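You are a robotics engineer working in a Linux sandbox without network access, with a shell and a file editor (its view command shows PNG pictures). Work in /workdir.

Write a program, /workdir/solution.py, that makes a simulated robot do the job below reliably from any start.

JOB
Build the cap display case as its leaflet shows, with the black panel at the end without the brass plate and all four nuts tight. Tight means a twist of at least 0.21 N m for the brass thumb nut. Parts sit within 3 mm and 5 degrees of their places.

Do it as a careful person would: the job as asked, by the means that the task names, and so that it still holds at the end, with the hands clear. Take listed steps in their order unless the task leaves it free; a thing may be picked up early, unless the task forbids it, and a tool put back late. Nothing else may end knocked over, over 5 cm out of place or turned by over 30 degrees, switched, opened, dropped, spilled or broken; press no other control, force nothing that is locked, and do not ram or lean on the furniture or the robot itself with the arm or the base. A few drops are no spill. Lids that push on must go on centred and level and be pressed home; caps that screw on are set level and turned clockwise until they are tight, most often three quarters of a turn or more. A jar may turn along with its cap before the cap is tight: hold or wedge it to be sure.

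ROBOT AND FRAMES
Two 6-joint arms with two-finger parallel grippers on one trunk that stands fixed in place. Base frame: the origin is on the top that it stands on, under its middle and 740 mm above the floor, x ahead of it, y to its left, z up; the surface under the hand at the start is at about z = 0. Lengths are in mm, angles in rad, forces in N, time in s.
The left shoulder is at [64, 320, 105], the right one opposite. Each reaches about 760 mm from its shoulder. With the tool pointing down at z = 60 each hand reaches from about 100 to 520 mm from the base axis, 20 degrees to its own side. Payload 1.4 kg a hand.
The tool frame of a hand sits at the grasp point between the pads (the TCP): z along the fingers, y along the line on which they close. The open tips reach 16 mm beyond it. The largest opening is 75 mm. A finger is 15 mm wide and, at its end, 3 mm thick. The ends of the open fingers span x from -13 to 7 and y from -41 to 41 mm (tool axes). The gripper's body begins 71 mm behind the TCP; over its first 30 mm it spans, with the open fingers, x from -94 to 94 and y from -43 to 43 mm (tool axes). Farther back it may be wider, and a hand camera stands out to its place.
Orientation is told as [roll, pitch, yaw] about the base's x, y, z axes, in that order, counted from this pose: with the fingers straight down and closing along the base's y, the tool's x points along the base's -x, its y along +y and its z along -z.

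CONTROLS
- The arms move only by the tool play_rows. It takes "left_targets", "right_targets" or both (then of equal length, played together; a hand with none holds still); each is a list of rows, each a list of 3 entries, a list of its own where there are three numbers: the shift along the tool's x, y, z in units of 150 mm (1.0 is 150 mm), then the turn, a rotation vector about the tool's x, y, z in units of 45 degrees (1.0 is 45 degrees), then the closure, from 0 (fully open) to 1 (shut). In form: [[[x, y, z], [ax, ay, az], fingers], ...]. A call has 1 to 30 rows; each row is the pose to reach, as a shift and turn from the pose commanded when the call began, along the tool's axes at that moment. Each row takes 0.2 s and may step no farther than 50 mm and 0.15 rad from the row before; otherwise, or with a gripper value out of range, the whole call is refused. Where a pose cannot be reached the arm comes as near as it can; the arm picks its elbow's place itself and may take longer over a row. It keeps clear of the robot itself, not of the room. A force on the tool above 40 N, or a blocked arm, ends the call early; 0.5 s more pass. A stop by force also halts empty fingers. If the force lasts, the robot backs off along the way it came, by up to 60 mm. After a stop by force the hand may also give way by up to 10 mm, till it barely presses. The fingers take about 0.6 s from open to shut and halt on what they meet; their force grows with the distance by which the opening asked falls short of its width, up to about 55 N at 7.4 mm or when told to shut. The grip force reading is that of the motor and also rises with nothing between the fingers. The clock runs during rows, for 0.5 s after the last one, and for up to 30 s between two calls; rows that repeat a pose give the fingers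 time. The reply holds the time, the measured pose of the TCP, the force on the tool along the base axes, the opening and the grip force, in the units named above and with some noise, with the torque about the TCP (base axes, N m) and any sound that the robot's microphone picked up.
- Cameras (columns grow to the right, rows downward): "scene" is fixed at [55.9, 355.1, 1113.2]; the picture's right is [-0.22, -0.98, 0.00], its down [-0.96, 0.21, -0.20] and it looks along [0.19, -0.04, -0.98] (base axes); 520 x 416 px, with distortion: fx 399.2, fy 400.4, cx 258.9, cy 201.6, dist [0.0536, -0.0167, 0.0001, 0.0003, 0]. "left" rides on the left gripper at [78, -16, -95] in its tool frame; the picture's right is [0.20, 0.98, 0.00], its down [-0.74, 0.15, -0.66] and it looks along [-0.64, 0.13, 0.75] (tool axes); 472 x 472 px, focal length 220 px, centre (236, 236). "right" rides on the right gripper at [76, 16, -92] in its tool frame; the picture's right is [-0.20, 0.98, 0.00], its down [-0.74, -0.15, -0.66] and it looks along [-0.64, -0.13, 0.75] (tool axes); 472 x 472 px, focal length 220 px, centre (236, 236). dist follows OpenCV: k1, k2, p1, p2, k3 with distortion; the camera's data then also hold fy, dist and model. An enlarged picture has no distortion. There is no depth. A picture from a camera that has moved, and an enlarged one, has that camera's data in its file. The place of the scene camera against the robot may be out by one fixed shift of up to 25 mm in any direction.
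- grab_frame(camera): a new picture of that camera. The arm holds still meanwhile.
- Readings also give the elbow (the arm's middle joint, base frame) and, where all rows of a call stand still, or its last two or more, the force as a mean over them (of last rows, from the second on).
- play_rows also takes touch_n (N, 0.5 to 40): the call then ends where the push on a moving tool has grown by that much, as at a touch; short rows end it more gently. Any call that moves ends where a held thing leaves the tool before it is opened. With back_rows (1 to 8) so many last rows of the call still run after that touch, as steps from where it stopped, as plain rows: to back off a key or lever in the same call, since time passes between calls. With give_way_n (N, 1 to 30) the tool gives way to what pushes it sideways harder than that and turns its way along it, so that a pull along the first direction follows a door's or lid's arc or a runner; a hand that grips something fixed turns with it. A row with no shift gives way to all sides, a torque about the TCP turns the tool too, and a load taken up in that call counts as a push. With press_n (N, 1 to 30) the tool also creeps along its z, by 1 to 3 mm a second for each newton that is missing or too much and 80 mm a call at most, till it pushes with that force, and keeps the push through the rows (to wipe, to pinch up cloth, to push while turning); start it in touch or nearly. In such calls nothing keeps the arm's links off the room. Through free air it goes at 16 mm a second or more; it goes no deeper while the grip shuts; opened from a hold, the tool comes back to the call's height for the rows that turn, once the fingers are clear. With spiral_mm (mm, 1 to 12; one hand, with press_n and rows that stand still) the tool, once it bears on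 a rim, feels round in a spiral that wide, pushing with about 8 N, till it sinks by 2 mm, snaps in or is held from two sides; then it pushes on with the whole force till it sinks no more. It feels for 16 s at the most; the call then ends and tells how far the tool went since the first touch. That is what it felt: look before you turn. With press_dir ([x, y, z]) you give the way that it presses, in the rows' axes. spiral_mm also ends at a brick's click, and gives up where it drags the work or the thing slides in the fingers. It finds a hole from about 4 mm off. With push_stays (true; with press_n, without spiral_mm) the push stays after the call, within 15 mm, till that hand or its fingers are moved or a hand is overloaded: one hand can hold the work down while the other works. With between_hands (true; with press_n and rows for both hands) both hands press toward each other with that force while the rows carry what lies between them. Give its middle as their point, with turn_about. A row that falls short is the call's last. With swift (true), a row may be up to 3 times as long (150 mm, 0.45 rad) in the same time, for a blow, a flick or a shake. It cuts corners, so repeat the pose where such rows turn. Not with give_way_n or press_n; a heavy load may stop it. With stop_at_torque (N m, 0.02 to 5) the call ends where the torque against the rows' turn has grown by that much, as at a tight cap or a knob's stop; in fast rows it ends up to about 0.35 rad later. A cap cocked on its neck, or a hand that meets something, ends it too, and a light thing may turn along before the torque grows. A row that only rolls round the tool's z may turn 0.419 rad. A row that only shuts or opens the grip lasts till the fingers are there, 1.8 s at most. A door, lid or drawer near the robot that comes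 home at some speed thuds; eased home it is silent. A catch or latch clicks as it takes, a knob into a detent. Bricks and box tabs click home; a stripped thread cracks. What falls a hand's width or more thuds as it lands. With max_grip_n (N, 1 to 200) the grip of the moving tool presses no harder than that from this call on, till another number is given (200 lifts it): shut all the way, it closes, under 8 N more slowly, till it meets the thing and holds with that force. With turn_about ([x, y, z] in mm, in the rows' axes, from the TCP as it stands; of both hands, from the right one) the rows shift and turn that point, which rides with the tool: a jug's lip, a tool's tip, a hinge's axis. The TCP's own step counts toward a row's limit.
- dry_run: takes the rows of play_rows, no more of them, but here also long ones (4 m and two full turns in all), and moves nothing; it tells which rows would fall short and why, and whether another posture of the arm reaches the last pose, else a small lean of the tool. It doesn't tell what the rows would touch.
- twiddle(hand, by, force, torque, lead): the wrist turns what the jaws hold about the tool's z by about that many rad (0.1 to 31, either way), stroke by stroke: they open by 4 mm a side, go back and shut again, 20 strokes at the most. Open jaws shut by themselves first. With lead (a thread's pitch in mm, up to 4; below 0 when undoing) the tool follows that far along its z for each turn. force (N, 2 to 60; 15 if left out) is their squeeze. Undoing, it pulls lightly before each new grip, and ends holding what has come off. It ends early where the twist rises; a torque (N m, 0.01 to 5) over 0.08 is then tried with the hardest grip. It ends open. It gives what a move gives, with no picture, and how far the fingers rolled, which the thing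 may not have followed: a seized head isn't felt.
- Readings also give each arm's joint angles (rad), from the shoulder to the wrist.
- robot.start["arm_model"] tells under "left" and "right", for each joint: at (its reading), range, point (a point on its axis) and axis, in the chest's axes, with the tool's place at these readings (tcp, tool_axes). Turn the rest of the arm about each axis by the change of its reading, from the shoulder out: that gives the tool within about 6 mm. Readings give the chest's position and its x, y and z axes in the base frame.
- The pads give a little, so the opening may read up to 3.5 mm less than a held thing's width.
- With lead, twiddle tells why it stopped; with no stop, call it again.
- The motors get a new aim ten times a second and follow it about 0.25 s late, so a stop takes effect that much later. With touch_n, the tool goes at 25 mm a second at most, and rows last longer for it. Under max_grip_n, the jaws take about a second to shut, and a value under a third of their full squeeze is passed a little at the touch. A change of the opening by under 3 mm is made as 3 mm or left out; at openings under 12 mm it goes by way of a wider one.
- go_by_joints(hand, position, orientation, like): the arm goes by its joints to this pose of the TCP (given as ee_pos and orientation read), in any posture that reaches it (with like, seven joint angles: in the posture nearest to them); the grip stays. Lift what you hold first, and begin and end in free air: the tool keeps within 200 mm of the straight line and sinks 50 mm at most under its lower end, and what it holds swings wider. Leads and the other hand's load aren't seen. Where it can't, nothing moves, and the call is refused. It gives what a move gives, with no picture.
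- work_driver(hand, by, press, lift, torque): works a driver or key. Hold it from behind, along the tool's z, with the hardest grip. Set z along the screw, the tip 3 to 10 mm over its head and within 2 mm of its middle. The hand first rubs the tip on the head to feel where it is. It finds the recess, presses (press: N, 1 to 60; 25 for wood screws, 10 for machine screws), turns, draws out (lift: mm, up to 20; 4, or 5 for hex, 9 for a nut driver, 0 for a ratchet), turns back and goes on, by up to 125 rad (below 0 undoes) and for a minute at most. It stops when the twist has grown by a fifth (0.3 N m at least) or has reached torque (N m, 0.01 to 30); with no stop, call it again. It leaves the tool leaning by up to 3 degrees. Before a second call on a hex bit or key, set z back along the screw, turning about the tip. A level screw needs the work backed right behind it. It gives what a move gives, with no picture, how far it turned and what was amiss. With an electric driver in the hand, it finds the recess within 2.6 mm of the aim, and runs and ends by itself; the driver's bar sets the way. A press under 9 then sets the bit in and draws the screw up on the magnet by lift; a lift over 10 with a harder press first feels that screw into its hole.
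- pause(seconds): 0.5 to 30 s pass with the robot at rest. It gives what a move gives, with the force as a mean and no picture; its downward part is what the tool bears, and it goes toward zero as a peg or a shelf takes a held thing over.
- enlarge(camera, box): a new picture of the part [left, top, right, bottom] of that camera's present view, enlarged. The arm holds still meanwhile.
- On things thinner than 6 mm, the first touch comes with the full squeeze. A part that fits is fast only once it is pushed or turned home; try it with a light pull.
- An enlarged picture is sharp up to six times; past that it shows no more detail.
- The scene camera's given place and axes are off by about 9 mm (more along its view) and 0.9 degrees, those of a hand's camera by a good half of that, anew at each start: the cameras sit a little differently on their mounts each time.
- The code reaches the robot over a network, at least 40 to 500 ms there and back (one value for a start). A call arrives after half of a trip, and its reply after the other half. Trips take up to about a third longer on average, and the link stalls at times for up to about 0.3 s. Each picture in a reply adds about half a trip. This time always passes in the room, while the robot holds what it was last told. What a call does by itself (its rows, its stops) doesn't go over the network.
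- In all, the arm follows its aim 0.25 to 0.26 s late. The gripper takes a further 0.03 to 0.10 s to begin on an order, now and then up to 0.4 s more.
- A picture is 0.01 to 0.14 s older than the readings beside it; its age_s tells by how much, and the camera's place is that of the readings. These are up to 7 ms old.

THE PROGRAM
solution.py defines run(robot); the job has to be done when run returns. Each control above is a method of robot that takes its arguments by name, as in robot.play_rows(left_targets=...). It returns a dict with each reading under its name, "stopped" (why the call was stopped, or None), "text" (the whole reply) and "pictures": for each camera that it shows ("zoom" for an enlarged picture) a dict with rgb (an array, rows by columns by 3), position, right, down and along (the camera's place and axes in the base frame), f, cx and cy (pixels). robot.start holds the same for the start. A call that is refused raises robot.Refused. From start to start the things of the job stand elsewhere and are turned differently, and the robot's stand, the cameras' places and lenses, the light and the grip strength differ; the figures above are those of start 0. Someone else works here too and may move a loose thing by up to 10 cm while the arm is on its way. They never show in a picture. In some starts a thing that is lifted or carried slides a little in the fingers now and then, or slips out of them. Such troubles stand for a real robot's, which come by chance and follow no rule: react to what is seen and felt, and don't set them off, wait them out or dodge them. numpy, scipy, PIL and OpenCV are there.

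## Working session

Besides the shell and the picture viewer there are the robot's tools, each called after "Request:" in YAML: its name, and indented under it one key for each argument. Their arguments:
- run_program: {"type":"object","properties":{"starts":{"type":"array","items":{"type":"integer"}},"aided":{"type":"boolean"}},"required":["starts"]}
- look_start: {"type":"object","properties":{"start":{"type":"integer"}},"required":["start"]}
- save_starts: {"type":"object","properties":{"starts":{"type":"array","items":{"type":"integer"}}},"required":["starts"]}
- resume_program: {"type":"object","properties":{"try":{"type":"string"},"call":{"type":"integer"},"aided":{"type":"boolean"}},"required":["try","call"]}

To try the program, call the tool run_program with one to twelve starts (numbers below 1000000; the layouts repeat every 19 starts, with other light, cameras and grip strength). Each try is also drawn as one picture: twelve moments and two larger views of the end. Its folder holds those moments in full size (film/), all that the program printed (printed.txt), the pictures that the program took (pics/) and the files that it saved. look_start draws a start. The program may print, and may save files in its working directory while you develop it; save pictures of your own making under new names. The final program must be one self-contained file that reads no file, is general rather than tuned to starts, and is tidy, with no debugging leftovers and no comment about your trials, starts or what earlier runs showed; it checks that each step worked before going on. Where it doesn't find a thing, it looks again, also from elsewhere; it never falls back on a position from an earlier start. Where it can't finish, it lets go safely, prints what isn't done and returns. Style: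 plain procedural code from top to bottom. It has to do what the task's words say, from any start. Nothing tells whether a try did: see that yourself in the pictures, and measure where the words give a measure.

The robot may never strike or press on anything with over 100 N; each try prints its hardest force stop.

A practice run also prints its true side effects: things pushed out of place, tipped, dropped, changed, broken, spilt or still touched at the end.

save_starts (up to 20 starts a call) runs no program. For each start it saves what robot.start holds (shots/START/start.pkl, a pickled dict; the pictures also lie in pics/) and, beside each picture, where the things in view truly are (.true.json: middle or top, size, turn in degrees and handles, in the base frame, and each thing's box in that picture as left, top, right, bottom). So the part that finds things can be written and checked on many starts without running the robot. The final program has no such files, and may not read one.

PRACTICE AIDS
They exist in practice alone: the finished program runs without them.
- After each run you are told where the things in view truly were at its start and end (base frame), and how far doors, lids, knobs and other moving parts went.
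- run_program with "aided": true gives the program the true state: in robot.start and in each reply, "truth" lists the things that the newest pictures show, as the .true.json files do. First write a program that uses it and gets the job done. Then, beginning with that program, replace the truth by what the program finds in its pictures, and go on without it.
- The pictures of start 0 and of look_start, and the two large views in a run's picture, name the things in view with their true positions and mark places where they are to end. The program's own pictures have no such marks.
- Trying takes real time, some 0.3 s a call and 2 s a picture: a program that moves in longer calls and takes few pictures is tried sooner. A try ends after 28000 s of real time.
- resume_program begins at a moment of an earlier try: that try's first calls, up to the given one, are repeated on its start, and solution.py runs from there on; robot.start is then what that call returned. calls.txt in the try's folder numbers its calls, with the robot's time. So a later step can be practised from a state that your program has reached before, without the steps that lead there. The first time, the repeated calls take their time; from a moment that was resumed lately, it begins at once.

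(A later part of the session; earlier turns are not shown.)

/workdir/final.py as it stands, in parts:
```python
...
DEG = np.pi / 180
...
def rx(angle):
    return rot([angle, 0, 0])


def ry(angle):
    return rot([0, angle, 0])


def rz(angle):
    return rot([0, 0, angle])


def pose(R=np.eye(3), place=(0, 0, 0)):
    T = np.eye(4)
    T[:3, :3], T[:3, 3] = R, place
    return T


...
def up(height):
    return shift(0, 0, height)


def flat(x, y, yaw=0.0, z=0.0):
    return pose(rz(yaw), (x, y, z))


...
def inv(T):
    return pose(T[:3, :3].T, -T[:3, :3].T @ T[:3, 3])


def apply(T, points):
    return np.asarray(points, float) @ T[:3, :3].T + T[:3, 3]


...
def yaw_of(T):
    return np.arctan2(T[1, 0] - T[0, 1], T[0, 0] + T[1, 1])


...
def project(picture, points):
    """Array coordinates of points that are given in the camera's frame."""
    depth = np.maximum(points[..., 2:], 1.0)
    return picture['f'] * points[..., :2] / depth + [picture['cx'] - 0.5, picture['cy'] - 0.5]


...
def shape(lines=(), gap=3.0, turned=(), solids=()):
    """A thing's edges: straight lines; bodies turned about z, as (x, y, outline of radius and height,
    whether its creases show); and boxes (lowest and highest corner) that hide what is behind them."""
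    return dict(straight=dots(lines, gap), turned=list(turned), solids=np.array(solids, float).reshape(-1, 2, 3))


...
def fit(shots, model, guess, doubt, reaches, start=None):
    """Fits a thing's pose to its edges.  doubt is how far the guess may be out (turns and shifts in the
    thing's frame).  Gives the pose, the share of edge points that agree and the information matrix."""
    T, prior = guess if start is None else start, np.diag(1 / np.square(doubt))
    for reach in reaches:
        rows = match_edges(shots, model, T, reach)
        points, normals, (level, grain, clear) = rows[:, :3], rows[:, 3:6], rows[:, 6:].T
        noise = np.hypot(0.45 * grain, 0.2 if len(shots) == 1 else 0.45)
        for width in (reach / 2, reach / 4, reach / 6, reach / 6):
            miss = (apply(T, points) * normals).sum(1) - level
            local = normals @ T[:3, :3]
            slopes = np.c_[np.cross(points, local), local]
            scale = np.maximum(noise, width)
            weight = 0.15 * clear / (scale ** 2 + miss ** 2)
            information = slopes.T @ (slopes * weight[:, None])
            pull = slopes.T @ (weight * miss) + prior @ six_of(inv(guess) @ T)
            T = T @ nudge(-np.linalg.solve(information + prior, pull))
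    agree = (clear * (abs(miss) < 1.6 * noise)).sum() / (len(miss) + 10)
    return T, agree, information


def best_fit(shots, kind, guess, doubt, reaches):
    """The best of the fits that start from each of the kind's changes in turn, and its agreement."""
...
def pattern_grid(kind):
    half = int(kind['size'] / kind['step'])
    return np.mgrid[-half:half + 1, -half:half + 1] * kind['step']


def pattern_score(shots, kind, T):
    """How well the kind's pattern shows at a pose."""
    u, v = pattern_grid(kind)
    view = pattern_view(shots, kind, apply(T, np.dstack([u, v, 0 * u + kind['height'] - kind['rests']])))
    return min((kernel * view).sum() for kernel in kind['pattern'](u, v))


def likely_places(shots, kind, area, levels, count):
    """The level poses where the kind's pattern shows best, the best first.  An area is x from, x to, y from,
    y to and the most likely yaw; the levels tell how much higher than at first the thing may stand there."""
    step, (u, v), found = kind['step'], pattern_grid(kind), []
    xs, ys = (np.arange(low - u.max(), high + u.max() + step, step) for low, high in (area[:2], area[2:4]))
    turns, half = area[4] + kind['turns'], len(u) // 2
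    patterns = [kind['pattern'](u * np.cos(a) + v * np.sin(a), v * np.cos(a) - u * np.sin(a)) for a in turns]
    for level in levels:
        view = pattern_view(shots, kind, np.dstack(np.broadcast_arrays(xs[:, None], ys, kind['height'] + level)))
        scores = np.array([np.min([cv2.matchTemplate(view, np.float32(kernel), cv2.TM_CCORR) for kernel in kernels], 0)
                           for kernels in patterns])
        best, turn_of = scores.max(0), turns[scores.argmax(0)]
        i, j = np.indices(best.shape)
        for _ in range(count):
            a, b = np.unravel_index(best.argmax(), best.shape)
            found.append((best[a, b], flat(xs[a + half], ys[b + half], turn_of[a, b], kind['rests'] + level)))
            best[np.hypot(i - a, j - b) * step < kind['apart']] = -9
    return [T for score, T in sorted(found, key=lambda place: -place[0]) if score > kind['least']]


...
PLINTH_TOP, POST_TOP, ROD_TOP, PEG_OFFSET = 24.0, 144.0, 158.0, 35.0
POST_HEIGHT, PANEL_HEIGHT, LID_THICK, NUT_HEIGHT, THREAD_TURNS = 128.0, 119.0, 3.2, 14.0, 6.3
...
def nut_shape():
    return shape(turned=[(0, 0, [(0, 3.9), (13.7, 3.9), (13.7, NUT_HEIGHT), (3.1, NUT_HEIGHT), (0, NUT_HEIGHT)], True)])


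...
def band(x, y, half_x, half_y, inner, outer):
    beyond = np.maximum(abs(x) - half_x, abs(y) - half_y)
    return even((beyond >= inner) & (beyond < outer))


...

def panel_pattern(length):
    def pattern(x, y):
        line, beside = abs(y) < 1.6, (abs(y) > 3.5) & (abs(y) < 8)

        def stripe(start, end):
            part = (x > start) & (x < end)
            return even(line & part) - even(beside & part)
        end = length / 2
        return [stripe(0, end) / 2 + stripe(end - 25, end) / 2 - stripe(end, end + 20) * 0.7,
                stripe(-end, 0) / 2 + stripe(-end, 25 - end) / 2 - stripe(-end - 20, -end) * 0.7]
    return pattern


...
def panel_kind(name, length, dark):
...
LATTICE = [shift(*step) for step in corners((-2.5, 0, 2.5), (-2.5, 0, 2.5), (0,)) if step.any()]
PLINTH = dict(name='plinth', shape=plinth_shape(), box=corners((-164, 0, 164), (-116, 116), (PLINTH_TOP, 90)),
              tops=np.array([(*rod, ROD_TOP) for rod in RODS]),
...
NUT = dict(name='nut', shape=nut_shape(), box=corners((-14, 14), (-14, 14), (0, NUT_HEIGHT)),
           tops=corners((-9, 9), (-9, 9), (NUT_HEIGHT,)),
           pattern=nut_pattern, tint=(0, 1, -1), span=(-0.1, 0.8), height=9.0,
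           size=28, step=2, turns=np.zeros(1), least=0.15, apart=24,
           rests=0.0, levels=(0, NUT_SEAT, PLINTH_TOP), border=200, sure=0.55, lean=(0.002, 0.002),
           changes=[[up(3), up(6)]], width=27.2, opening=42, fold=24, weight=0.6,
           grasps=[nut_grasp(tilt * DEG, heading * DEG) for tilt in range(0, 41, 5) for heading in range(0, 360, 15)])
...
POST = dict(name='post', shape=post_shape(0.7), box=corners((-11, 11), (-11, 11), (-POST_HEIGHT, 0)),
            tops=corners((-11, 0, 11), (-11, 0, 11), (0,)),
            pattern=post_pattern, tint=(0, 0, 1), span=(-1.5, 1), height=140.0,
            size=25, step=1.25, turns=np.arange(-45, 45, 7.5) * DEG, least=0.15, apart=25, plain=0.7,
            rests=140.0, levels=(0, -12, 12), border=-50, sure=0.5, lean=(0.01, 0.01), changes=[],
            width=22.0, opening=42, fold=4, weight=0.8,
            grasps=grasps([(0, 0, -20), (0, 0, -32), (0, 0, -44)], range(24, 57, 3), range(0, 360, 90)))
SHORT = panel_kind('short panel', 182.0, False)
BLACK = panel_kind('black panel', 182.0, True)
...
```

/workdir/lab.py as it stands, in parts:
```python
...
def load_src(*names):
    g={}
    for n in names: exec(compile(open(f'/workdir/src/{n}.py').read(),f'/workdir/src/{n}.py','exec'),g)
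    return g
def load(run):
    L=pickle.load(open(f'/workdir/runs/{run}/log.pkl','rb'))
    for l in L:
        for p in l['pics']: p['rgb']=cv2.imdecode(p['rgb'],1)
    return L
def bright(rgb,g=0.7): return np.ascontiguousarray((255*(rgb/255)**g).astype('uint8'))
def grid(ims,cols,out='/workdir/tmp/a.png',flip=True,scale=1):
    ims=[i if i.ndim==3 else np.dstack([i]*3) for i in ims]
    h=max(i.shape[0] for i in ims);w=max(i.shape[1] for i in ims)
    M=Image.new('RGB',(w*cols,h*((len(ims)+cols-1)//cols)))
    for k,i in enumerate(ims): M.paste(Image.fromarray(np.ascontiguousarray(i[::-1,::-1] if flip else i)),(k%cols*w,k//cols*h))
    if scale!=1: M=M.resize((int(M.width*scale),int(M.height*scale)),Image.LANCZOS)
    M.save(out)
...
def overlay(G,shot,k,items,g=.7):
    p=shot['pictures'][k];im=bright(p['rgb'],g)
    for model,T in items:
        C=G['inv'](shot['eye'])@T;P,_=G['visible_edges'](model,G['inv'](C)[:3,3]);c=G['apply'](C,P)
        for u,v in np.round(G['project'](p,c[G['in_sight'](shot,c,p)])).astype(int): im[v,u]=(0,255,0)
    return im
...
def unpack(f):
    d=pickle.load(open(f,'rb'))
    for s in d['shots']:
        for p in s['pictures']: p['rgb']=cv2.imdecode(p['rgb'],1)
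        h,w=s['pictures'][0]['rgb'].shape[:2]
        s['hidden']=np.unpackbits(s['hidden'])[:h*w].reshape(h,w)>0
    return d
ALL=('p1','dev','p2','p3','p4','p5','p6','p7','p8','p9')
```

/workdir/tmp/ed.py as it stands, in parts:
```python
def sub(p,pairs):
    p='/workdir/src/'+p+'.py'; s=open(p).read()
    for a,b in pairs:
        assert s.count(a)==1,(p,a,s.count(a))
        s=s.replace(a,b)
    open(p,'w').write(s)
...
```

```bash
cd /workdir/tmp; cat > v5.py <<'E'
import sys; sys.path.insert(0,'/workdir')
from lab import *
G=load_src(*ALL)
P=np.array([float(x) for x in sys.argv[1].split(',')]); half=int(sys.argv[2])
ims=[]
for f in sys.argv[3:]:
  for g in sorted(glob.glob('/workdir/runs/'+f+'*')):
    d=unpack(g)
    for s in d['shots']:
        for p in s['pictures']:
            c=G['apply'](G['inv'](s['eye']),P[None])
            if G['in_sight'](s,c,p)[0]:
                u,v=G['project'](p,c)[0]; r=half*p['f']/c[0,2]
                M=np.array([[236/r,0,236-u*236/r],[0,236/r,236-v*236/r]])
                ims.append((r,cv2.warpAffine(bright(p['rgb']),M,(472,472),flags=cv2.INTER_CUBIC)))
ims.sort(key=lambda x:-x[0])
print([int(i[0]) for i in ims])
grid([i[1] for i in ims[:9]],3)
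E
python3 v5.py 271,395,11 100 035_start55/k09 035_start55/k10; python3 -c "
import json
d=json.load(open('/workdir/shots/0/pics/000_scene.true.json'))
print(type(d), d.keys())
for t in d['things']: print({k:v for k,v in t.items() if k!='box'})
"
```

```text
[333, 304, 299, 246, 210, 206, 142, 134, 130, 127, 126, 126, 115, 114, 113, 113, 106, 105, 104, 104, 98, 97, 96, 95, 95, 95, 95, 90, 89, 89, 88, 87, 87, 82, 81, 81, 80, 79, 71, 69, 69, 68, 64, 61, 56]
<class 'dict'> dict_keys(['time_s', 'things'])
{'name': 'case plinth', 'centre': [320.0, 211.0, 79.0], 'size': [232.0, 329.0, 158.0], 'yaw': -90.0, 'tilt': 0, 'foot_top_z': [0.0, 158.0]}
{'name': 'slotted post', 'centre': [209.0, 619.0, 76.0], 'size': [22.0, 22.0, 128.0], 'yaw': -90.0, 'tilt': 0, 'foot_top_z': [12.0, 140.0]}
{'name': 'slotted post', 'centre': [273.0, 619.0, 76.0], 'size': [22.0, 22.0, 128.0], 'yaw': -90.0, 'tilt': 0, 'foot_top_z': [12.0, 140.0]}
{'name': 'slotted post', 'centre': [209.0, 555.0, 76.0], 'size': [22.0, 22.0, 128.0], 'yaw': -90.0, 'tilt': 0, 'foot_top_z': [12.0, 140.0]}
{'name': 'slotted post', 'centre': [273.0, 555.0, 76.0], 'size': [22.0, 22.0, 128.0], 'yaw': -90.0, 'tilt': 0, 'foot_top_z': [12.0, 140.0]}
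{'name': 'short panel', 'centre': [290.0, 363.0, 67.0], 'size': [182.0, 3.0, 119.0], 'yaw': -5.0, 'tilt': 3, 'foot_top_z': [8.0, 127.0]}
{'name': 'back panel', 'centre': [291.0, 400.0, 67.0], 'size': [182.0, 3.0, 119.0], 'yaw': -6.0, 'tilt': 4, 'foot_top_z': [8.0, 127.0]}
{'name': 'long panel', 'centre': [297.0, 438.0, 67.0], 'size': [278.0, 3.0, 119.0], 'yaw': -5.0, 'tilt': 3, 'foot_top_z': [8.0, 127.0]}
{'name': 'long panel', 'centre': [301.0, 476.0, 67.0], 'size': [278.0, 3.0, 119.0], 'yaw': -5.0, 'tilt': 3, 'foot_top_z': [8.0, 127.0]}
{'name': 'cap block', 'centre': [422.0, 610.0, 41.0], 'size': [132.0, 132.0, 82.0], 'yaw': -149.0, 'tilt': 0, 'foot_top_z': [0.0, 82.0]}
{'name': 'case lid', 'centre': [343.0, -39.0, 14.0], 'size': [228.0, 324.0, 28.0], 'yaw': -89.0, 'tilt': 0, 'foot_top_z': [0.0, 28.0]}
{'name': 'brass thumb nut', 'centre': [228.0, -262.0, 7.0], 'size': [28.0, 28.0, 14.0], 'yaw': 114.0, 'tilt': 0, 'foot_top_z': [0.0, 14.0]}
{'name': 'brass thumb nut', 'centre': [343.0, -258.0, 7.0], 'size': [28.0, 28.0, 14.0], 'yaw': 48.0, 'tilt': 0, 'foot_top_z': [0.0, 14.0]}
{'name': 'brass thumb nut', 'centre': [566.0, -202.0, 7.0], 'size': [28.0, 28.0, 14.0], 'yaw': -19.0, 'tilt': 0, 'foot_top_z': [0.0, 14.0]}
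{'name': 'brass thumb nut', 'centre': [438.0, -247.0, 7.0], 'size': [28.0, 28.0, 14.0], 'yaw': -150.0, 'tilt': 0, 'foot_top_z': [0.0, 14.0]}
{'name': 'button tin', 'centre': [388.0, -425.0, 13.0], 'size': [46.0, 46.0, 25.0], 'yaw': -90.0, 'tilt': 0, 'foot_top_z': [0.0, 25.0]}
```

View /workdir/tmp/a.png

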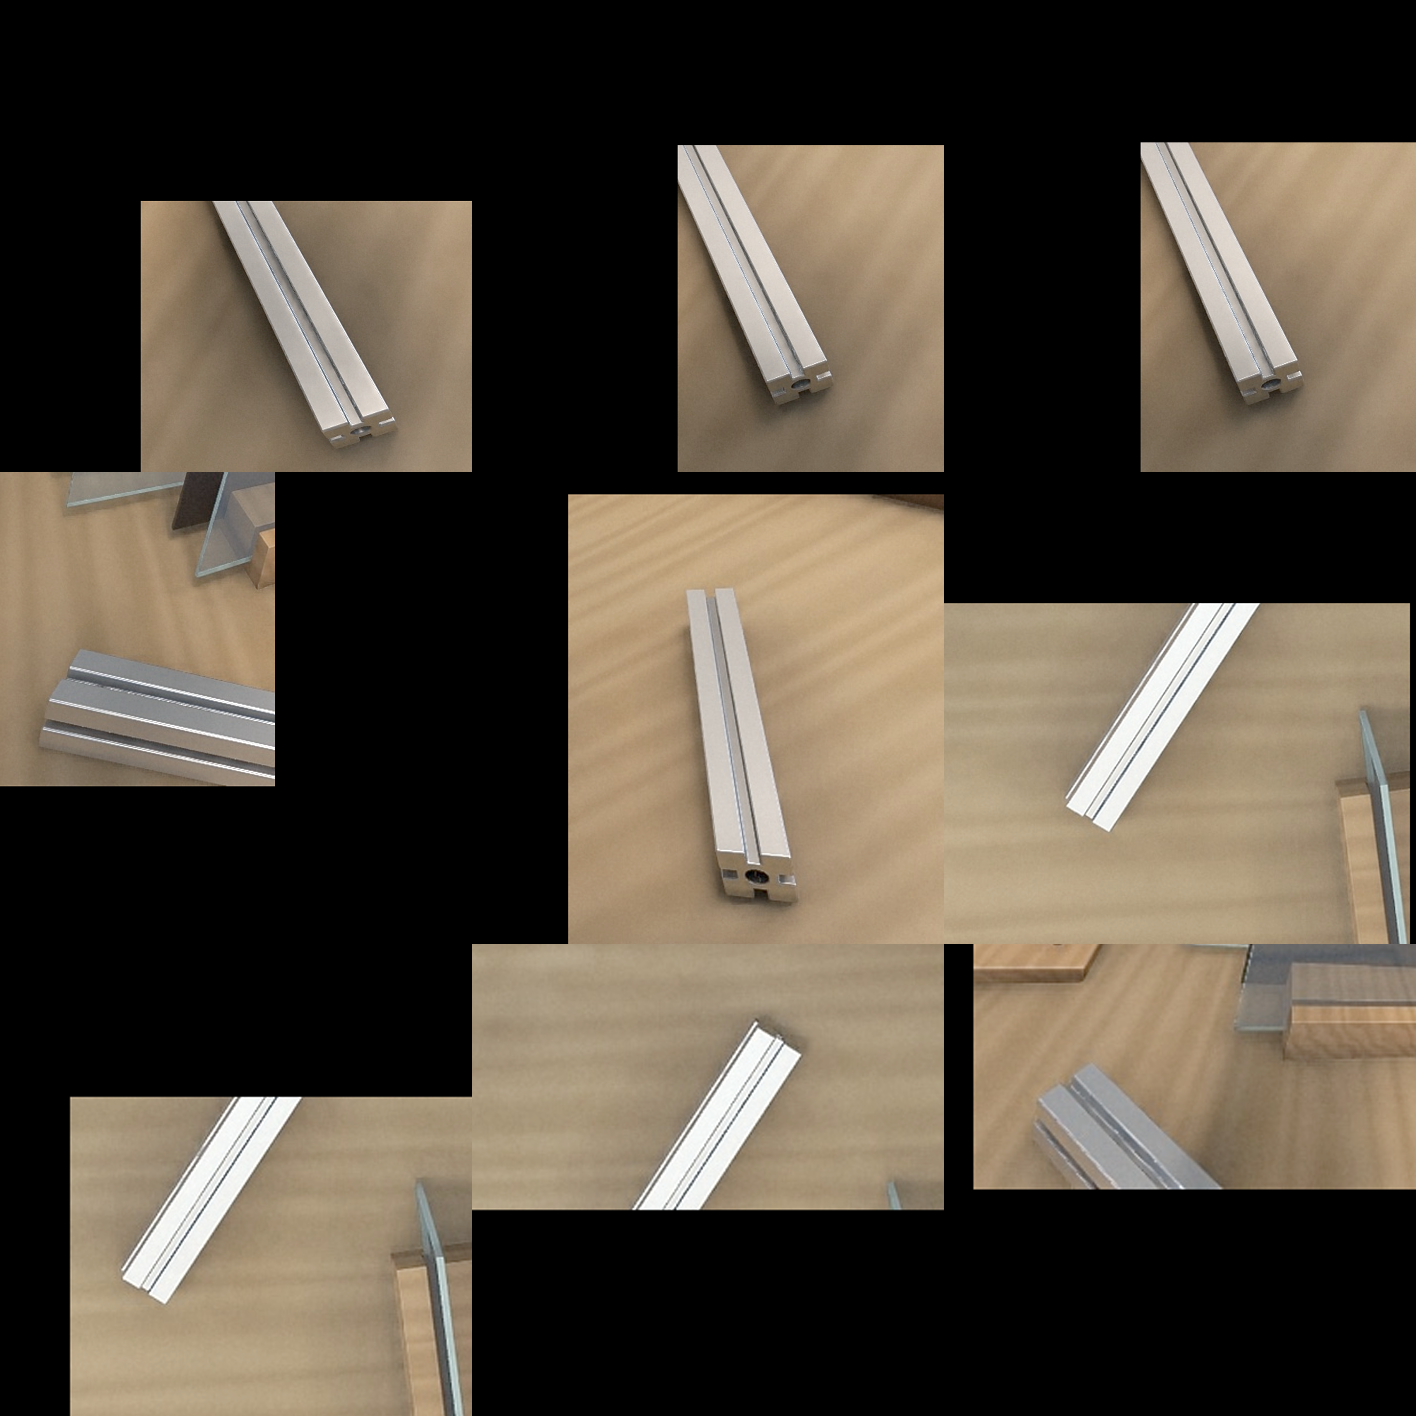

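```bash
cd /workdir; cp -r src src_old5; cat tmp/ed.py; cat tmp/t4.py | head -20; cat > tmp/e1.py <<'E'
import sys; sys.path.insert(0,'/workdir/tmp')
from ed import *
sub('p3',[("""    \"\"\"Fits a thing's pose to its edges.  doubt is how far the guess may be out (turns and shifts in the
    thing's frame).  Gives the pose, the share of edge points that agree and the information matrix.\"\"\"
    T, prior = guess if start is None else start, np.diag(1 / np.square(doubt))
""","""    \"\"\"Fits a thing's pose to its edges.  doubt is how far the guess may be out (turns and shifts along its
    level axes).  Gives the pose, the share of edge points that agree and the information matrix.\"\"\"
    scaled = np.kron(np.eye(2), rz(-yaw_of(guess)) @ guess[:3, :3]) / np.array(doubt)[:, None]
    T, prior = guess if start is None else start, scaled.T @ scaled
""")])
sub('p4',[("""    return shape(turned=[(0, 0, [(0, 3.9), (13.7, 3.9), (13.7, NUT_HEIGHT), (3.1, NUT_HEIGHT), (0, NUT_HEIGHT)], True)])
""","""    outline = [(0, 0), (3.1, 0), (7.7, 0), (7.7, 3.9), (13.7, 3.9), (13.7, NUT_HEIGHT), (3.1, NUT_HEIGHT), (0, NUT_HEIGHT)]
    solids = [[(-r * np.cos(a), -r * np.sin(a), low), (r * np.cos(a), r * np.sin(a), NUT_HEIGHT)]
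              for r, low in ((7.7, 0), (13.7, 3.9)) for a in np.arange(15, 90, 15) * DEG]
    return shape(turned=[(0, 0, outline, True)], solids=solids)
""")])
E
python3 tmp/e1.py; cat > tmp/t12.py <<'E'
import sys; sys.path.insert(0,'/workdir')
from lab import *
G=load_src(*ALL); globals().update({k:v for k,v in G.items() if k!='load'})
old=shape(turned=[(0, 0, [(0, 3.9), (13.7, 3.9), (13.7, NUT_HEIGHT), (3.1, NUT_HEIGHT), (0, NUT_HEIGHT)], True)])
OVER=up(14)@pose(rx(np.pi))
RIMS=[flat(0,0,a*DEG,13.7)@pose(ry(np.pi/2))@up(-9) for a in range(0,360,20)]
for f in sorted(sum([glob.glob('/workdir/runs/'+a) for a in sys.argv[1:]],[])):
    d=unpack(f); g=d['guess']; dou=[.002,.002,.1,8,8,2]; re=(6,4,3,2,1.5)
    t=time.time()
    o=best_fit(d['shots'],dict(NUT,shape=old),g,dou,re)
    n=best_fit(d['shots'],NUT,g,dou,re)
    u=best_fit(d['shots'],dict(NUT,changes=[[up(-3),up(-6)]]),g@OVER,dou,re)
    r=max(fit(d['shots'],NUT['shape'],g@R,dou,re)[1] for R in RIMS)
    print(f[14:], 'old %.2f new %.2f over %.2f rim %.2f'%(o[1],n[1],u[1],r), n[0][:3,3], (n[0]-o[0])[:3,3], u[0][2,3].round(1), '%.1fs'%(time.time()-t))
E
cd tmp; python3 t12.py '035_start43/k*_locate_nut*' '035_start66/k*_locate_nut*'
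```

```text
def sub(p,pairs):
    p='/workdir/src/'+p+'.py'; s=open(p).read()
    for a,b in pairs:
        assert s.count(a)==1,(p,a,s.count(a))
        s=s.replace(a,b)
    open(p,'w').write(s)
def cut(p,a,b,new):
    p='/workdir/src/'+p+'.py'; s=open(p).read(); i=s.index(a); j=s.index(b,i) if b else len(s)
    open(p,'w').write(s[:i]+new+s[j:])
import sys; sys.path.insert(0,'/workdir')
from lab import *
G=load_src(*ALL); globals().update(G)
def state(f): return load_state('/workdir/runs/'+f)[0]
if __name__=='__main__':
  import os
  for st in (3,6,7,9,10,11,12):
    job=state(f'027_start{st}/state6.pkl'); arm=job['left']; t0=time.time()
    print(st,'watch leeway',[round(leeway(job[h],WATCHING[h]),2) for h in SIDE],end=' ')
    out=[]
    for k in (0,3,1,2):
        seat=job['case']['pose']@flat(*RODS[k],0,POST_TOP)
        res=[(choose_grasp(arm,POST,t['pose'],seat,tops_but(job,t),70,150),t) for t in parts(job,POST)]
        (w,g,s),t=max(res,key=lambda r:r[0][0])
        e=ease_of_putting(arm,POST,s@g,tops_but(job,t),150)
        gaps=[gap for gap in range(14,33,2) if leeway(arm,up(142+gap+4)@s@g)>0.01]
        out.append('%.2f/t%.0f/z%.0f/p%.0f/g%s'%(w,np.arccos(-g[2,2])/DEG,apply(g,PADS)[2],e[1]/DEG,gaps[-1:]))
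        t['pose']=s; t['built']=True
    for kind,seat in (SHORT,flat(-146,0,np.pi/2)),(BLACK,flat(146,0,np.pi/2)),(LONG,flat(0,-98)),(LONG,flat(0,98)):
        seat=job['case']['pose']@up(143)@seat
035_start43/k0453_locate_nut.pkl old 0.64 new 0.64 over 0.42 rim 0.38 [ 318.17 -302.51   -0.71] [0. 0. 0.] 17.8 1.8s
035_start43/k0463_locate_nut.pkl old 0.76 new 0.76 over 0.53 rim 0.38 [ 301.58 -247.77   -0.14] [0. 0. 0.] 16.8 1.8s
035_start43/k0472_locate_nut.pkl old 0.78 new 0.77 over 0.53 rim 0.45 [ 451.43 -299.32   -1.22] [ 0.13  0.03 -0.2 ] 17.4 1.7s
035_start43/k0481_locate_nut.pkl old 0.83 new 0.84 over 0.59 rim 0.44 [ 500.76 -222.09    1.76] [-0.01 -0.    0.  ] 20.1 1.6s
035_start43/k0560_locate_nut.pkl old 0.79 new 0.79 over 0.52 rim 0.45 [292.57 -93.59   2.3 ] [0. 0. 0.] 19.8 1.7s
035_start43/k0570_locate_nut.pkl old 0.91 new 0.91 over 0.58 rim 0.45 [294.5   -0.87   3.8 ] [0. 0. 0.] 21.6 1.8s
035_start43/k0579_locate_nut.pkl old 0.03 new 0.03 over 0.03 rim 0.05 [ 452.12 -300.36   -0.18] [0. 0. 0.] 14.2 1.8s
035_start43/k0589_locate_nut.pkl old 0.74 new 0.74 over 0.51 rim 0.44 [ 504.06 -220.81   -1.97] [0. 0. 0.] 16.3 1.8s
035_start43/k0620_locate_nut.pkl old 0.85 new 0.85 over 0.82 rim 0.42 [ 441.49 -344.23   -1.74] [0. 0. 0.] 15.9 1.7s
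035_start43/k0659_locate_nut.pkl old 0.77 new 0.77 over 0.49 rim 0.42 [292.4  -94.13   4.28] [0. 0. 0.] 20.4 1.7s
035_start43/k0669_locate_nut.pkl old 0.95 new 0.95 over 0.61 rim 0.46 [295.15  -1.56   4.78] [0. 0. 0.] 22.5 1.6s
035_start43/k0678_locate_nut.pkl old 0.18 new 0.18 over 0.16 rim 0.23 [ 325.32 -164.01    3.55] [0.08 0.01 0.01] 11.9 1.6s
035_start43/k0687_locate_nut.pkl old 0.84 new 0.84 over 0.85 rim 0.50 [ 444.16 -344.64   -6.77] [0. 0. 0.] 10.9 1.5s
035_start43/k0737_locate_nut.pkl old 0.70 new 0.70 over 0.70 rim 0.43 [ 482.23 -319.01   -1.89] [0. 0. 0.] 15.8 1.7s
035_start43/k1770_locate_nut.pkl old 0.78 new 0.78 over 0.57 rim 0.44 [262.55  29.38 147.82] [-0.   -0.01 -0.02] 165.7 2.0s
035_start43/k1779_locate_nut.pkl old 0.88 new 0.89 over 0.63 rim 0.55 [241.07 119.42 147.89] [ 0.01 -0.01 -0.01] 165.8 2.0s
035_start43/k1789_locate_nut.pkl old 0.71 new 0.70 over 0.75 rim 0.51 [380.57  60.83 144.21] [ 0.01 -0.01  0.01] 162.1 2.1s
035_start43/k1800_locate_nut.pkl old 0.60 new 0.63 over 0.64 rim 0.51 [354.95 154.43 144.78] [ 0.38  0.22 -0.44] 161.6 2.0s
035_start43/k1810_locate_nut.pkl old 0.64 new 0.63 over 0.48 rim 0.49 [357.14 155.67 142.66] [ 0.26  0.16 -0.25] 163.5 3.5s
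035_start43/k2048_locate_nut.pkl old 0.80 new 0.79 over 0.61 rim 0.49 [263.07  29.35 147.57] [-0.01 -0.01 -0.04] 165.5 1.8s
035_start43/k2058_locate_nut.pkl old 0.95 new 0.95 over 0.70 rim 0.53 [240.75 119.43 147.89] [-0.01 -0.    0.02] 165.7 1.7s
035_start43/k2068_locate_nut.pkl old 0.68 new 0.69 over 0.72 rim 0.49 [382.62  59.43 143.86] [ 0.02 -0.   -0.04] 161.6 1.6s
035_start43/k2077_locate_nut.pkl old 0.62 new 0.62 over 0.85 rim 0.51 [355.98 152.1  146.11] [ 0.07  0.04 -0.07] 161.6 1.6s
035_start43/k2494_locate_nut.pkl old 0.78 new 0.78 over 0.57 rim 0.45 [264.4   28.75 147.48] [-0.01 -0.02 -0.02] 165.5 1.9s
035_start43/k2503_locate_nut.pkl old 0.98 new 0.97 over 0.73 rim 0.50 [241.04 119.56 148.03] [ 0.   -0.01 -0.01] 165.9 1.8s
035_start43/k2514_locate_nut.pkl old 0.68 new 0.67 over 0.71 rim 0.49 [385.42  59.73 142.78] [-0.03 -0.1   0.13] 160.5 1.9s
035_start43/k2523_locate_nut.pkl old 0.73 new 0.70 over 0.82 rim 0.52 [358.38 153.25 144.84] [-0.22 -0.31  0.5 ] 162.1 1.7s
035_start43/k2806_locate_nut.pkl old 0.77 new 0.77 over 0.57 rim 0.47 [262.35  29.08 148.08] [-0.01 -0.01 -0.02] 166.1 1.9s
035_start43/k2816_locate_nut.pkl old 0.64 new 0.65 over 0.47 rim 0.45 [242.19 122.07 145.85] [ 0.02  0.02 -0.03] 166.5 1.8s
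035_start43/k2826_locate_nut.pkl old 0.74 new 0.75 over 0.75 rim 0.53 [386.29  59.38 143.71] [-0.    0.01 -0.04] 161.5 1.9s
035_start43/k2836_locate_nut.pkl old 0.78 new 0.78 over 0.77 rim 0.48 [358.   153.73 143.65] [-0.01 -0.03  0.04] 161.5 1.8s
035_start66/k0443_locate_nut.pkl old 0.77 new 0.77 over 0.48 rim 0.45 [ 300.   -328.4     1.27] [0. 0. 0.] 18.4 1.8s
035_start66/k0452_locate_nut.pkl old 0.75 new 0.75 over 0.49 rim 0.45 [ 363.13 -242.46    1.47] [0. 0. 0.] 18.7 1.8s
035_start66/k0462_locate_nut.pkl old 0.92 new 0.92 over 0.58 rim 0.42 [ 498.93 -231.39    2.48] [0. 0. 0.] 20.0 1.7s
035_start66/k0471_locate_nut.pkl old 0.90 new 0.90 over 0.58 rim 0.43 [ 224.66 -226.8     1.9 ] [0. 0. 0.] 19.8 1.8s
035_start66/k0528_locate_nut.pkl old 0.92 new 0.92 over 0.60 rim 0.41 [ 265.16 -114.63    5.16] [0. 0. 0.] 23.0 1.7s
035_start66/k0537_locate_nut.pkl old 0.84 new 0.85 over 0.33 rim 0.46 [ 367.67 -237.53    1.64] [-0.  0. -0.] 14.8 1.6s
035_start66/k0546_locate_nut.pkl old 0.94 new 0.94 over 0.60 rim 0.48 [ 499.58 -230.7     0.26] [0. 0. 0.] 18.2 1.6s
035_start66/k0556_locate_nut.pkl old 0.74 new 0.74 over 0.49 rim 0.42 [ 224.97 -227.44    2.51] [0. 0. 0.] 20.3 2.0s
035_start66/k0617_locate_nut.pkl old 0.76 new 0.76 over 0.50 rim 0.43 [ 265.29 -114.65    5.24] [0. 0. 0.] 23.1 2.0s
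035_start66/k0627_locate_nut.pkl old 0.72 new 0.72 over 0.50 rim 0.39 [259.63 -17.18   4.41] [-0.   -0.   -0.01] 22.3 1.8s
035_start66/k0638_locate_nut.pkl old 0.91 new 0.91 over 0.57 rim 0.46 [ 496.71 -232.29    3.75] [0. 0. 0.] 21.6 1.8s
035_start66/k0647_locate_nut.pkl old 0.82 new 0.82 over 0.50 rim 0.43 [ 223.97 -226.96    4.61] [0. 0. 0.] 21.0 1.9s
```

```bash
cd /workdir/tmp; cat > t13.py <<'E'
import sys; sys.path.insert(0,'/workdir')
from lab import *
G=load_src(*ALL); globals().update({k:v for k,v in G.items() if k!='load'})
OVER=up(14)@pose(rx(np.pi))
ims=[]
for f in sys.argv[1:]:
    d=unpack(glob.glob('/workdir/runs/'+f+'*')[0]); g=d['guess']; dou=[.002,.002,.1,8,8,2]; re=(6,4,3,2,1.5)
    T,a=best_fit(d['shots'],dict(NUT,changes=[[up(-3),up(-6)]]),g@OVER,dou,re)
    for s in d['shots'][:3]:
        for k in range(1,len(s['pictures'])):
            im=overlay(G,s,k,[(NUT['shape'],T)])
            u,v=project(s['pictures'][k],apply(inv(s['eye'])@T,[[0,0,7]]))[0]; r=22*s['pictures'][k]['f']/apply(inv(s['eye'])@T,[[0,0,7]])[0,2]
            M=np.array([[200/r,0,200-u*200/r],[0,200/r,200-v*200/r]]); ims.append(cv2.warpAffine(im,M,(400,400),flags=cv2.INTER_NEAREST))
grid(ims[:12],3)
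E
python3 t13.py 035_start43/k0620_loc 035_start43/k0737_loc 035_start43/k1800_loc
```

```text
(no output)
```

View /workdir/tmp/a.png

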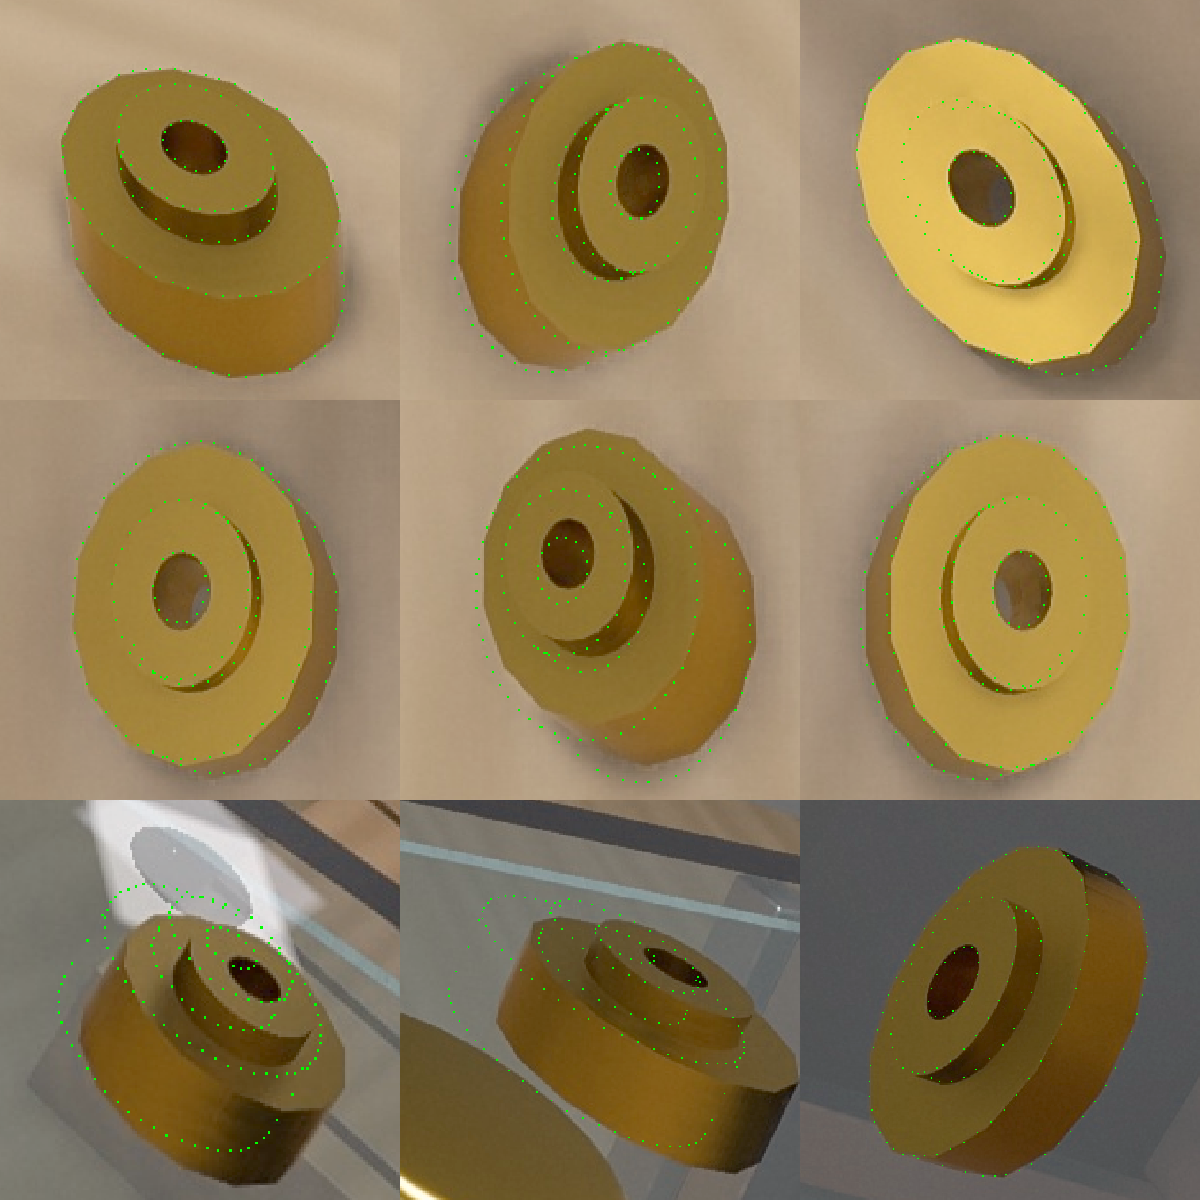

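```bash
cd /workdir/tmp; cat > t14.py <<'E'
import sys; sys.path.insert(0,'/workdir')
from lab import *
G=load_src(*ALL); globals().update({k:v for k,v in G.items() if k!='load'})
OVER=up(17.9)@pose(rx(np.pi))
R=[]
for f in sorted(sum([glob.glob('/workdir/runs/'+a) for a in sys.argv[1:]],[])):
    d=unpack(f); T=d['T']; dou=[.002,.002,.1,8,8,2]; re=(6,4,3,2,1.5)
    a=fit(d['shots'],NUT['shape'],T,dou,re[2:])[1]
    if a<.45: continue
    b=fit(d['shots'],NUT['shape'],T@OVER,dou,re[2:])[1]
    per=[]
    for s in d['shots']:
        U,x,_=fit([s],NUT['shape'],T,[.002]*3+[3]*3,re); y=fit([s],NUT['shape'],U@OVER,[.002]*3+[3]*3,re[3:])[1]
        per.append((x,y))
    per=np.array(per)
    R.append((per[:,1].sum()/per[:,0].sum(),b/a,f[14:],per.round(2).tolist()))
R.sort()
print(len(R))
for r in R[:2]+R[-24:]: print('%.2f %.2f'%r[:2],*r[2:])
print(sorted(round(r[1],2) for r in R)[-25:])
E
time python3 t14.py '03[25]_*/k*_locate_nut*' '029_*/k*_locate_nut*'
```

```text
244
0.57 0.62 032_start39/k0481_locate_nut.pkl [[0.83, 0.49], [0.84, 0.49], [0.87, 0.47]]
0.58 0.62 029_start28/k0654_locate_nut.pkl [[0.93, 0.54], [0.92, 0.53], [0.83, 0.48]]
0.68 0.76 032_start46/k1575_locate_nut.pkl [[0.93, 0.56], [0.92, 0.64], [0.92, 0.69]]
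0.68 0.73 032_start46/k1585_locate_nut.pkl [[0.91, 0.66], [0.89, 0.62], [0.94, 0.58]]
0.68 0.75 029_start19/k1392_locate_nut.pkl [[0.76, 0.53], [0.89, 0.57], [0.89, 0.62]]
0.68 0.69 035_start54/k0579_locate_nut.pkl [[0.92, 0.59], [0.78, 0.61], [0.91, 0.58]]
0.68 0.78 035_start43/k2048_locate_nut.pkl [[0.9, 0.56], [0.86, 0.58], [0.93, 0.7]]
0.69 0.74 029_start19/k1410_locate_nut.pkl [[0.92, 0.63], [0.63, 0.46], [0.92, 0.6]]
0.69 0.76 035_start43/k2503_locate_nut.pkl [[0.9, 0.62], [0.91, 0.65], [0.94, 0.63]]
0.71 0.77 032_start46/k1595_locate_nut.pkl [[0.9, 0.66], [0.89, 0.56], [0.88, 0.69]]
1.02 1.01 029_start33/k0886_locate_nut.pkl [[0.75, 0.78], [0.81, 0.83], [0.82, 0.82]]
1.02 0.97 035_start43/k0737_locate_nut.pkl [[0.8, 0.84], [0.79, 0.81], [0.78, 0.77]]
1.03 1.03 029_start33/k0709_locate_nut.pkl [[0.82, 0.84], [0.71, 0.74], [0.78, 0.8]]
1.03 1.03 035_start43/k1800_locate_nut.pkl [[0.32, 0.37], [0.39, 0.39], [0.85, 0.84]]
1.04 0.99 035_start43/k0687_locate_nut.pkl [[0.82, 0.86], [0.78, 0.79], [0.81, 0.86]]
1.04 1.01 029_start33/k0794_locate_nut.pkl [[0.78, 0.83], [0.75, 0.76], [0.82, 0.85]]
1.05 0.99 035_start43/k2836_locate_nut.pkl [[0.85, 0.86], [0.63, 0.72], [0.79, 0.79]]
1.05 1.00 035_start43/k0620_locate_nut.pkl [[0.79, 0.86], [0.81, 0.85], [0.76, 0.76]]
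1.06 1.01 035_start43/k2826_locate_nut.pkl [[0.79, 0.83], [0.75, 0.83], [0.81, 0.81]]
1.06 1.01 029_start33/k0924_locate_nut.pkl [[0.81, 0.88], [0.8, 0.83], [0.8, 0.85]]
1.08 1.01 035_start43/k1810_locate_nut.pkl [[0.81, 0.84], [0.72, 0.87], [0.82, 0.84], [0.82, 0.84], [0.62, 0.76], [0.83, 0.83]]
1.09 1.00 035_start43/k2514_locate_nut.pkl [[0.79, 0.83], [0.71, 0.84], [0.79, 0.84]]
1.11 1.05 035_start43/k2068_locate_nut.pkl [[0.73, 0.8], [0.71, 0.87], [0.81, 0.84]]
1.13 1.16 035_start43/k2523_locate_nut.pkl [[0.7, 0.82], [0.48, 0.42], [0.67, 0.85]]
1.17 1.06 035_start43/k1789_locate_nut.pkl [[0.77, 0.82], [0.64, 0.83], [0.75, 0.87]]
1.21 1.17 035_start43/k2077_locate_nut.pkl [[0.66, 0.83], [0.51, 0.72], [0.83, 0.85]]
[np.float64(0.76), np.float64(0.76), np.float64(0.76), np.float64(0.77), np.float64(0.77), np.float64(0.77), np.float64(0.78), np.float64(0.8), np.float64(0.82), np.float64(0.97), np.float64(0.99), np.float64(0.99), np.float64(1.0), np.float64(1.0), np.float64(1.01), np.float64(1.01), np.float64(1.01), np.float64(1.01), np.float64(1.01), np.float64(1.03), np.float64(1.03), np.float64(1.05), np.float64(1.06), np.float64(1.16), np.float64(1.17)]
real	0m45.549s
user	0m44.927s
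sys	0m0.213s
```

```bash
cd /workdir; cat > tmp/e2.py <<'E'
import sys; sys.path.insert(0,'/workdir/tmp')
from ed import *
sub('p3',[("""    return [T for score, T in sorted(found, key=lambda place: -place[0]) if score > kind['least']]
""","""    found.sort(key=lambda place: -place[0])
    return [T @ kind.get('stance', np.eye(4)) for score, T in found if score > kind['least']]
"""),
("""    \"\"\"The level poses where the kind's pattern shows best, the best first.""","""    \"\"\"The poses where the kind's pattern shows best, the best first.""")])
sub('p4',[("""    outline = [(0, 0), (3.1, 0), (7.7, 0), (7.7, 3.9), (13.7, 3.9), (13.7, NUT_HEIGHT), (3.1, NUT_HEIGHT), (0, NUT_HEIGHT)]
""","""    \"\"\"A disc that stands on a collar.\"\"\"
    outline = [(0, 0), (3.1, 0), (7.7, 0), (7.7, 3.9), (13.7, 3.9)] + [(r, NUT_HEIGHT) for r in (13.7, 3.1, 0)]
"""),
("""def panel_pattern(length):
""","""def lying_post_pattern(x, y):
    half = POST_HEIGHT / 2
    return [band(x + half, y, half, 11, -11, 0) - band(x + half, y, half, 11, 3, 15)]


def panel_pattern(length):
"""),
("""           changes=[[up(3), up(6)]], width=27.2,""","""           changes=[[up(3), up(6)], ON_EDGE], two_faced=True, width=27.2,"""),
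("""PLINTH = dict(name='plinth',""","""ON_EDGE = [flat(0, 0, yaw * DEG, 13.7) @ pose(ry(np.pi / 2)) @ up(-9) for yaw in range(0, 360, 20)]
PLINTH = dict(name='plinth',"""),
("""SHORT = panel_kind(""","""LYING_POST = dict(name='post', shape=POST['shape'], box=POST['box'], tops=POST['tops'], stance=pose(ry(np.pi / 2)),
                  pattern=lying_post_pattern, tint=(-1, 0, 1), span=(-0.2, 0.4), height=18.0,
                  size=145, step=3, turns=np.arange(0, 360, 3) * DEG, least=0.1, apart=25,
                  rests=11.0, levels=(0, PLINTH_TOP), border=-50, sure=0.5, lean=(0.002, 0.002), changes=[])
SHORT = panel_kind("""),
])
E
python3 tmp/e2.py; cat > tmp/t15.py <<'E'
import sys; sys.path.insert(0,'/workdir')
from lab import *
G=load_src(*ALL); globals().update({k:v for k,v in G.items() if k!='load'})
for f in sorted(sum([glob.glob('/workdir/runs/'+a) for a in sys.argv[1:]],[])):
    d=unpack(f); t=time.time()
    area=d.get('area',(81,341,305,565,0))
    K=LYING_POST
    P=likely_places(d['shots'],dict(K,least=-1),area,K['levels'],4)
    print(f[14:],np.array(area),'%.1fs'%(time.time()-t))
    for T in P[:4]:
        L=T@inv(K['stance']); u,v=pattern_grid(K)
        sc=pattern_score(d['shots'],K,L)
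        F,a=best_fit(d['shots'],K,T,[.002,.002,.1,8,8,2],(12,8,5,3,2,1.5))
        print('   ',apply(T,[0,0,-64]).round(0),'yaw %.0f score %.2f'%(yaw_of(T)/DEG,sc),'fit',apply(F,[0,0,-64]).round(1),'%.1f agree %.2f'%(yaw_of(F)/DEG,a))
E
cd tmp; python3 t15.py '035_start55/k0947_survey*' '035_start55/k0995_survey*' '035_start55/k1028_over*' '035_start55/k1125_survey*' '032_start52/k1*survey_post*' '035_start40/k*survey_post*' 2>&1 | head -70
```

```text
032_start52/k1037_survey_post.pkl [125.44 385.44 490.59 750.59  -0.24] 0.4s
    [248. 658.  11.] yaw -5 score 0.15 fit [244.6 660.1  10.6] -8.8 agree 0.49
    [246. 659.  11.] yaw 172 score 0.14 fit [245.  661.1  10.5] 170.3 agree 0.50
    [252. 670.  11.] yaw 160 score 0.13 fit [247.8 670.4  10.9] 159.2 agree 0.45
    [227. 643.  35.] yaw 166 score 0.13 fit [229.3 645.3  33.4] 165.2 agree 0.41
032_start52/k1067_survey_post.pkl [ 20 450 400 780   0] 0.3s
    [246. 669.  11.] yaw -15 score 0.15 fit [246.5 666.8   9.7] -15.2 agree 0.51
    [247. 668.  11.] yaw 165 score 0.14 fit [247.  666.8   9.7] 164.7 agree 0.54
    [246. 658.  11.] yaw 180 score 0.13 fit [245.7 661.1   9.1] 174.9 agree 0.42
    [269. 494.  11.] yaw -168 score 0.14 fit [266.3 491.4  15.1] -167.1 agree 0.28
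032_start52/k1196_survey_post.pkl [125.44 385.44 490.59 750.59  -0.24] 0.5s
    [248. 661.  11.] yaw -8 score 0.18 fit [245.3 661.7  10.7] -10.4 agree 0.47
    [246. 659.  11.] yaw 172 score 0.17 fit [245.1 661.1  10.6] 169.6 agree 0.49
    [250. 667.  11.] yaw 157 score 0.14 fit [247.4 668.1  10.8] 158.6 agree 0.47
    [230. 649.  35.] yaw 166 score 0.14 fit [235.2 653.1  27.4] 165.9 agree 0.40
032_start52/k1246_survey_post.pkl [ 20 450 400 780   0] 0.4s
    [249. 668.  11.] yaw 162 score 0.13 fit [246.8 666.8  10.3] 161.9 agree 0.51
    [249. 669.  11.] yaw -15 score 0.14 fit [246.5 666.1  10.4] -17.1 agree 0.53
    [249. 658.  11.] yaw 177 score 0.13 fit [246.3 661.4   9.1] 171.6 agree 0.43
    [ 93. 362.  35.] yaw 144 score 0.09 fit [ 94.  364.   35.6] 148.3 agree 0.17
032_start52/k1337_survey_post.pkl [125.44 385.44 490.59 750.59  -0.24] 0.5s
    [246. 659.  11.] yaw 172 score 0.15 fit [246.  662.2   9.5] 169.6 agree 0.50
    [248. 658.  11.] yaw -5 score 0.17 fit [245.4 660.7  10.1] -9.4 agree 0.46
    [250. 667.  11.] yaw 157 score 0.13 fit [247.7 669.1   9.3] 159.5 agree 0.47
    [270. 657.  11.] yaw 178 score 0.12 fit [270.1 656.9  11.9] 174.8 agree 0.34
032_start52/k1377_survey_post.pkl [ 20 450 400 780   0] 0.3s
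    [249. 668.  11.] yaw 162 score 0.12 fit [246.1 667.5   9.6] 162.8 agree 0.49
    [250. 669.  11.] yaw -18 score 0.13 fit [246.2 667.7   9.6] -17.2 agree 0.49
    [222. 644.  35.] yaw 162 score 0.12 fit [228.5 649.   30.7] 164.9 agree 0.39
    [220. 645.  35.] yaw -18 score 0.12 fit [224.2 647.8  32.1] -16.0 agree 0.35
032_start52/k1511_survey_post.pkl [125.44 385.44 490.59 750.59  -0.24] 0.5s
    [246. 659.  11.] yaw 172 score 0.18 fit [245.7 662.3   9.5] 169.7 agree 0.47
    [248. 658.  11.] yaw -8 score 0.20 fit [245.7 661.6   9.6] -10.5 agree 0.45
    [250. 667.  11.] yaw 157 score 0.13 fit [247.5 668.5  10.2] 159.9 agree 0.47
    [237. 644.  35.] yaw -11 score 0.16 fit [238.9 650.1  27.5] -12.8 agree 0.37
032_start52/k1554_survey_post.pkl [ 20 450 400 780   0] 0.4s
    [249. 668.  11.] yaw 162 score 0.13 fit [246.5 667.1  10.1] 162.2 agree 0.52
    [247. 669.  11.] yaw -18 score 0.14 fit [246.5 666.8  10.1] -17.7 agree 0.54
    [249. 658.  11.] yaw 177 score 0.13 fit [245.6 660.4   9.9] 172.4 agree 0.44
    [225. 647.  35.] yaw 162 score 0.10 fit [226.6 648.1  32.8] 162.9 agree 0.35
035_start40/k0198_survey_post.pkl [ 20 450 400 780   0] 0.3s
    [441. 697.  11.] yaw -177 score 0.10 fit [438.  697.7  10.4] -179.3 agree 0.26
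    [468. 698.  11.] yaw -174 score 0.10 fit [464.4 694.1  13.4] -175.4 agree 0.26
    [414. 694.  11.] yaw 180 score 0.08 fit [414.9 691.1  13.3] 178.5 agree 0.26
    [492. 705.  11.] yaw -162 score 0.11 fit [491.3 700.   11.8] -164.3 agree 0.23
035_start55/k0947_survey_post.pkl [ 80.96 340.96 304.57 564.57  -0.76] 0.5s
    [264. 389.  11.] yaw 143 score 0.35 fit [263.2 390.1  10.4] 142.0 agree 0.80
    [264. 391.  11.] yaw -37 score 0.32 fit [263.  390.1  10.5] -37.8 agree 0.82
    [245. 388.  35.] yaw 146 score 0.29 fit [255.4 389.9  25.9] 145.8 agree 0.43
    [249. 385.  35.] yaw -37 score 0.27 fit [259.5 388.7  22.2] -36.0 agree 0.44
035_start55/k0995_survey_post.pkl [ 20 450 400 780   0] 0.3s
    [264. 389.  11.] yaw 144 score 0.36 fit [262.4 389.9  12.2] 142.1 agree 0.77
    [243. 404.  11.] yaw 144 score 0.27 fit [246.9 402.   12.2] 142.0 agree 0.51
    [285. 374.  11.] yaw 144 score 0.27 fit [282.6 374.1  12.4] 142.1 agree 0.52
    [222. 419.  11.] yaw 144 score 0.19 fit [216.4 426.   12. ] 141.8 agree 0.35
035_start55/k1028_over_post.pkl [ 81 341 305 565   0] 0.4s
    [262. 390.  11.] yaw -39 score 0.39 fit [263.5 390.9   8.2] -37.7 agree 0.86
    [263. 391.  11.] yaw 141 score 0.41 fit [264.2 390.2   9. ] 142.2 agree 0.70
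    [256. 390.  35.] yaw -39 score 0.39 fit [258.3 389.2  34. ] -37.7 agree 0.76
    [256. 390.  35.] yaw 144 score 0.40 fit [259.1 388.5  34.2] 142.4 agree 0.68
035_start55/k1125_survey_post.pkl [ 80.96 340.96 304.57 564.57  -0.76] 0.7s
    [264. 389.  11.] yaw 143 score 0.34 fit [262.9 389.8  11.7] 142.3 agree 0.78
    [264. 388.  11.] yaw -37 score 0.31 fit [262.8 389.7  11.5] -37.6 agree 0.80
    [248. 385.  35.] yaw 146 score 0.32 fit [258.2 388.1  23.4] 145.7 agree 0.45
    [247. 386.  35.] yaw -34 score 0.30 fit [257.6 389.   21. ] -34.7 agree 0.46
```

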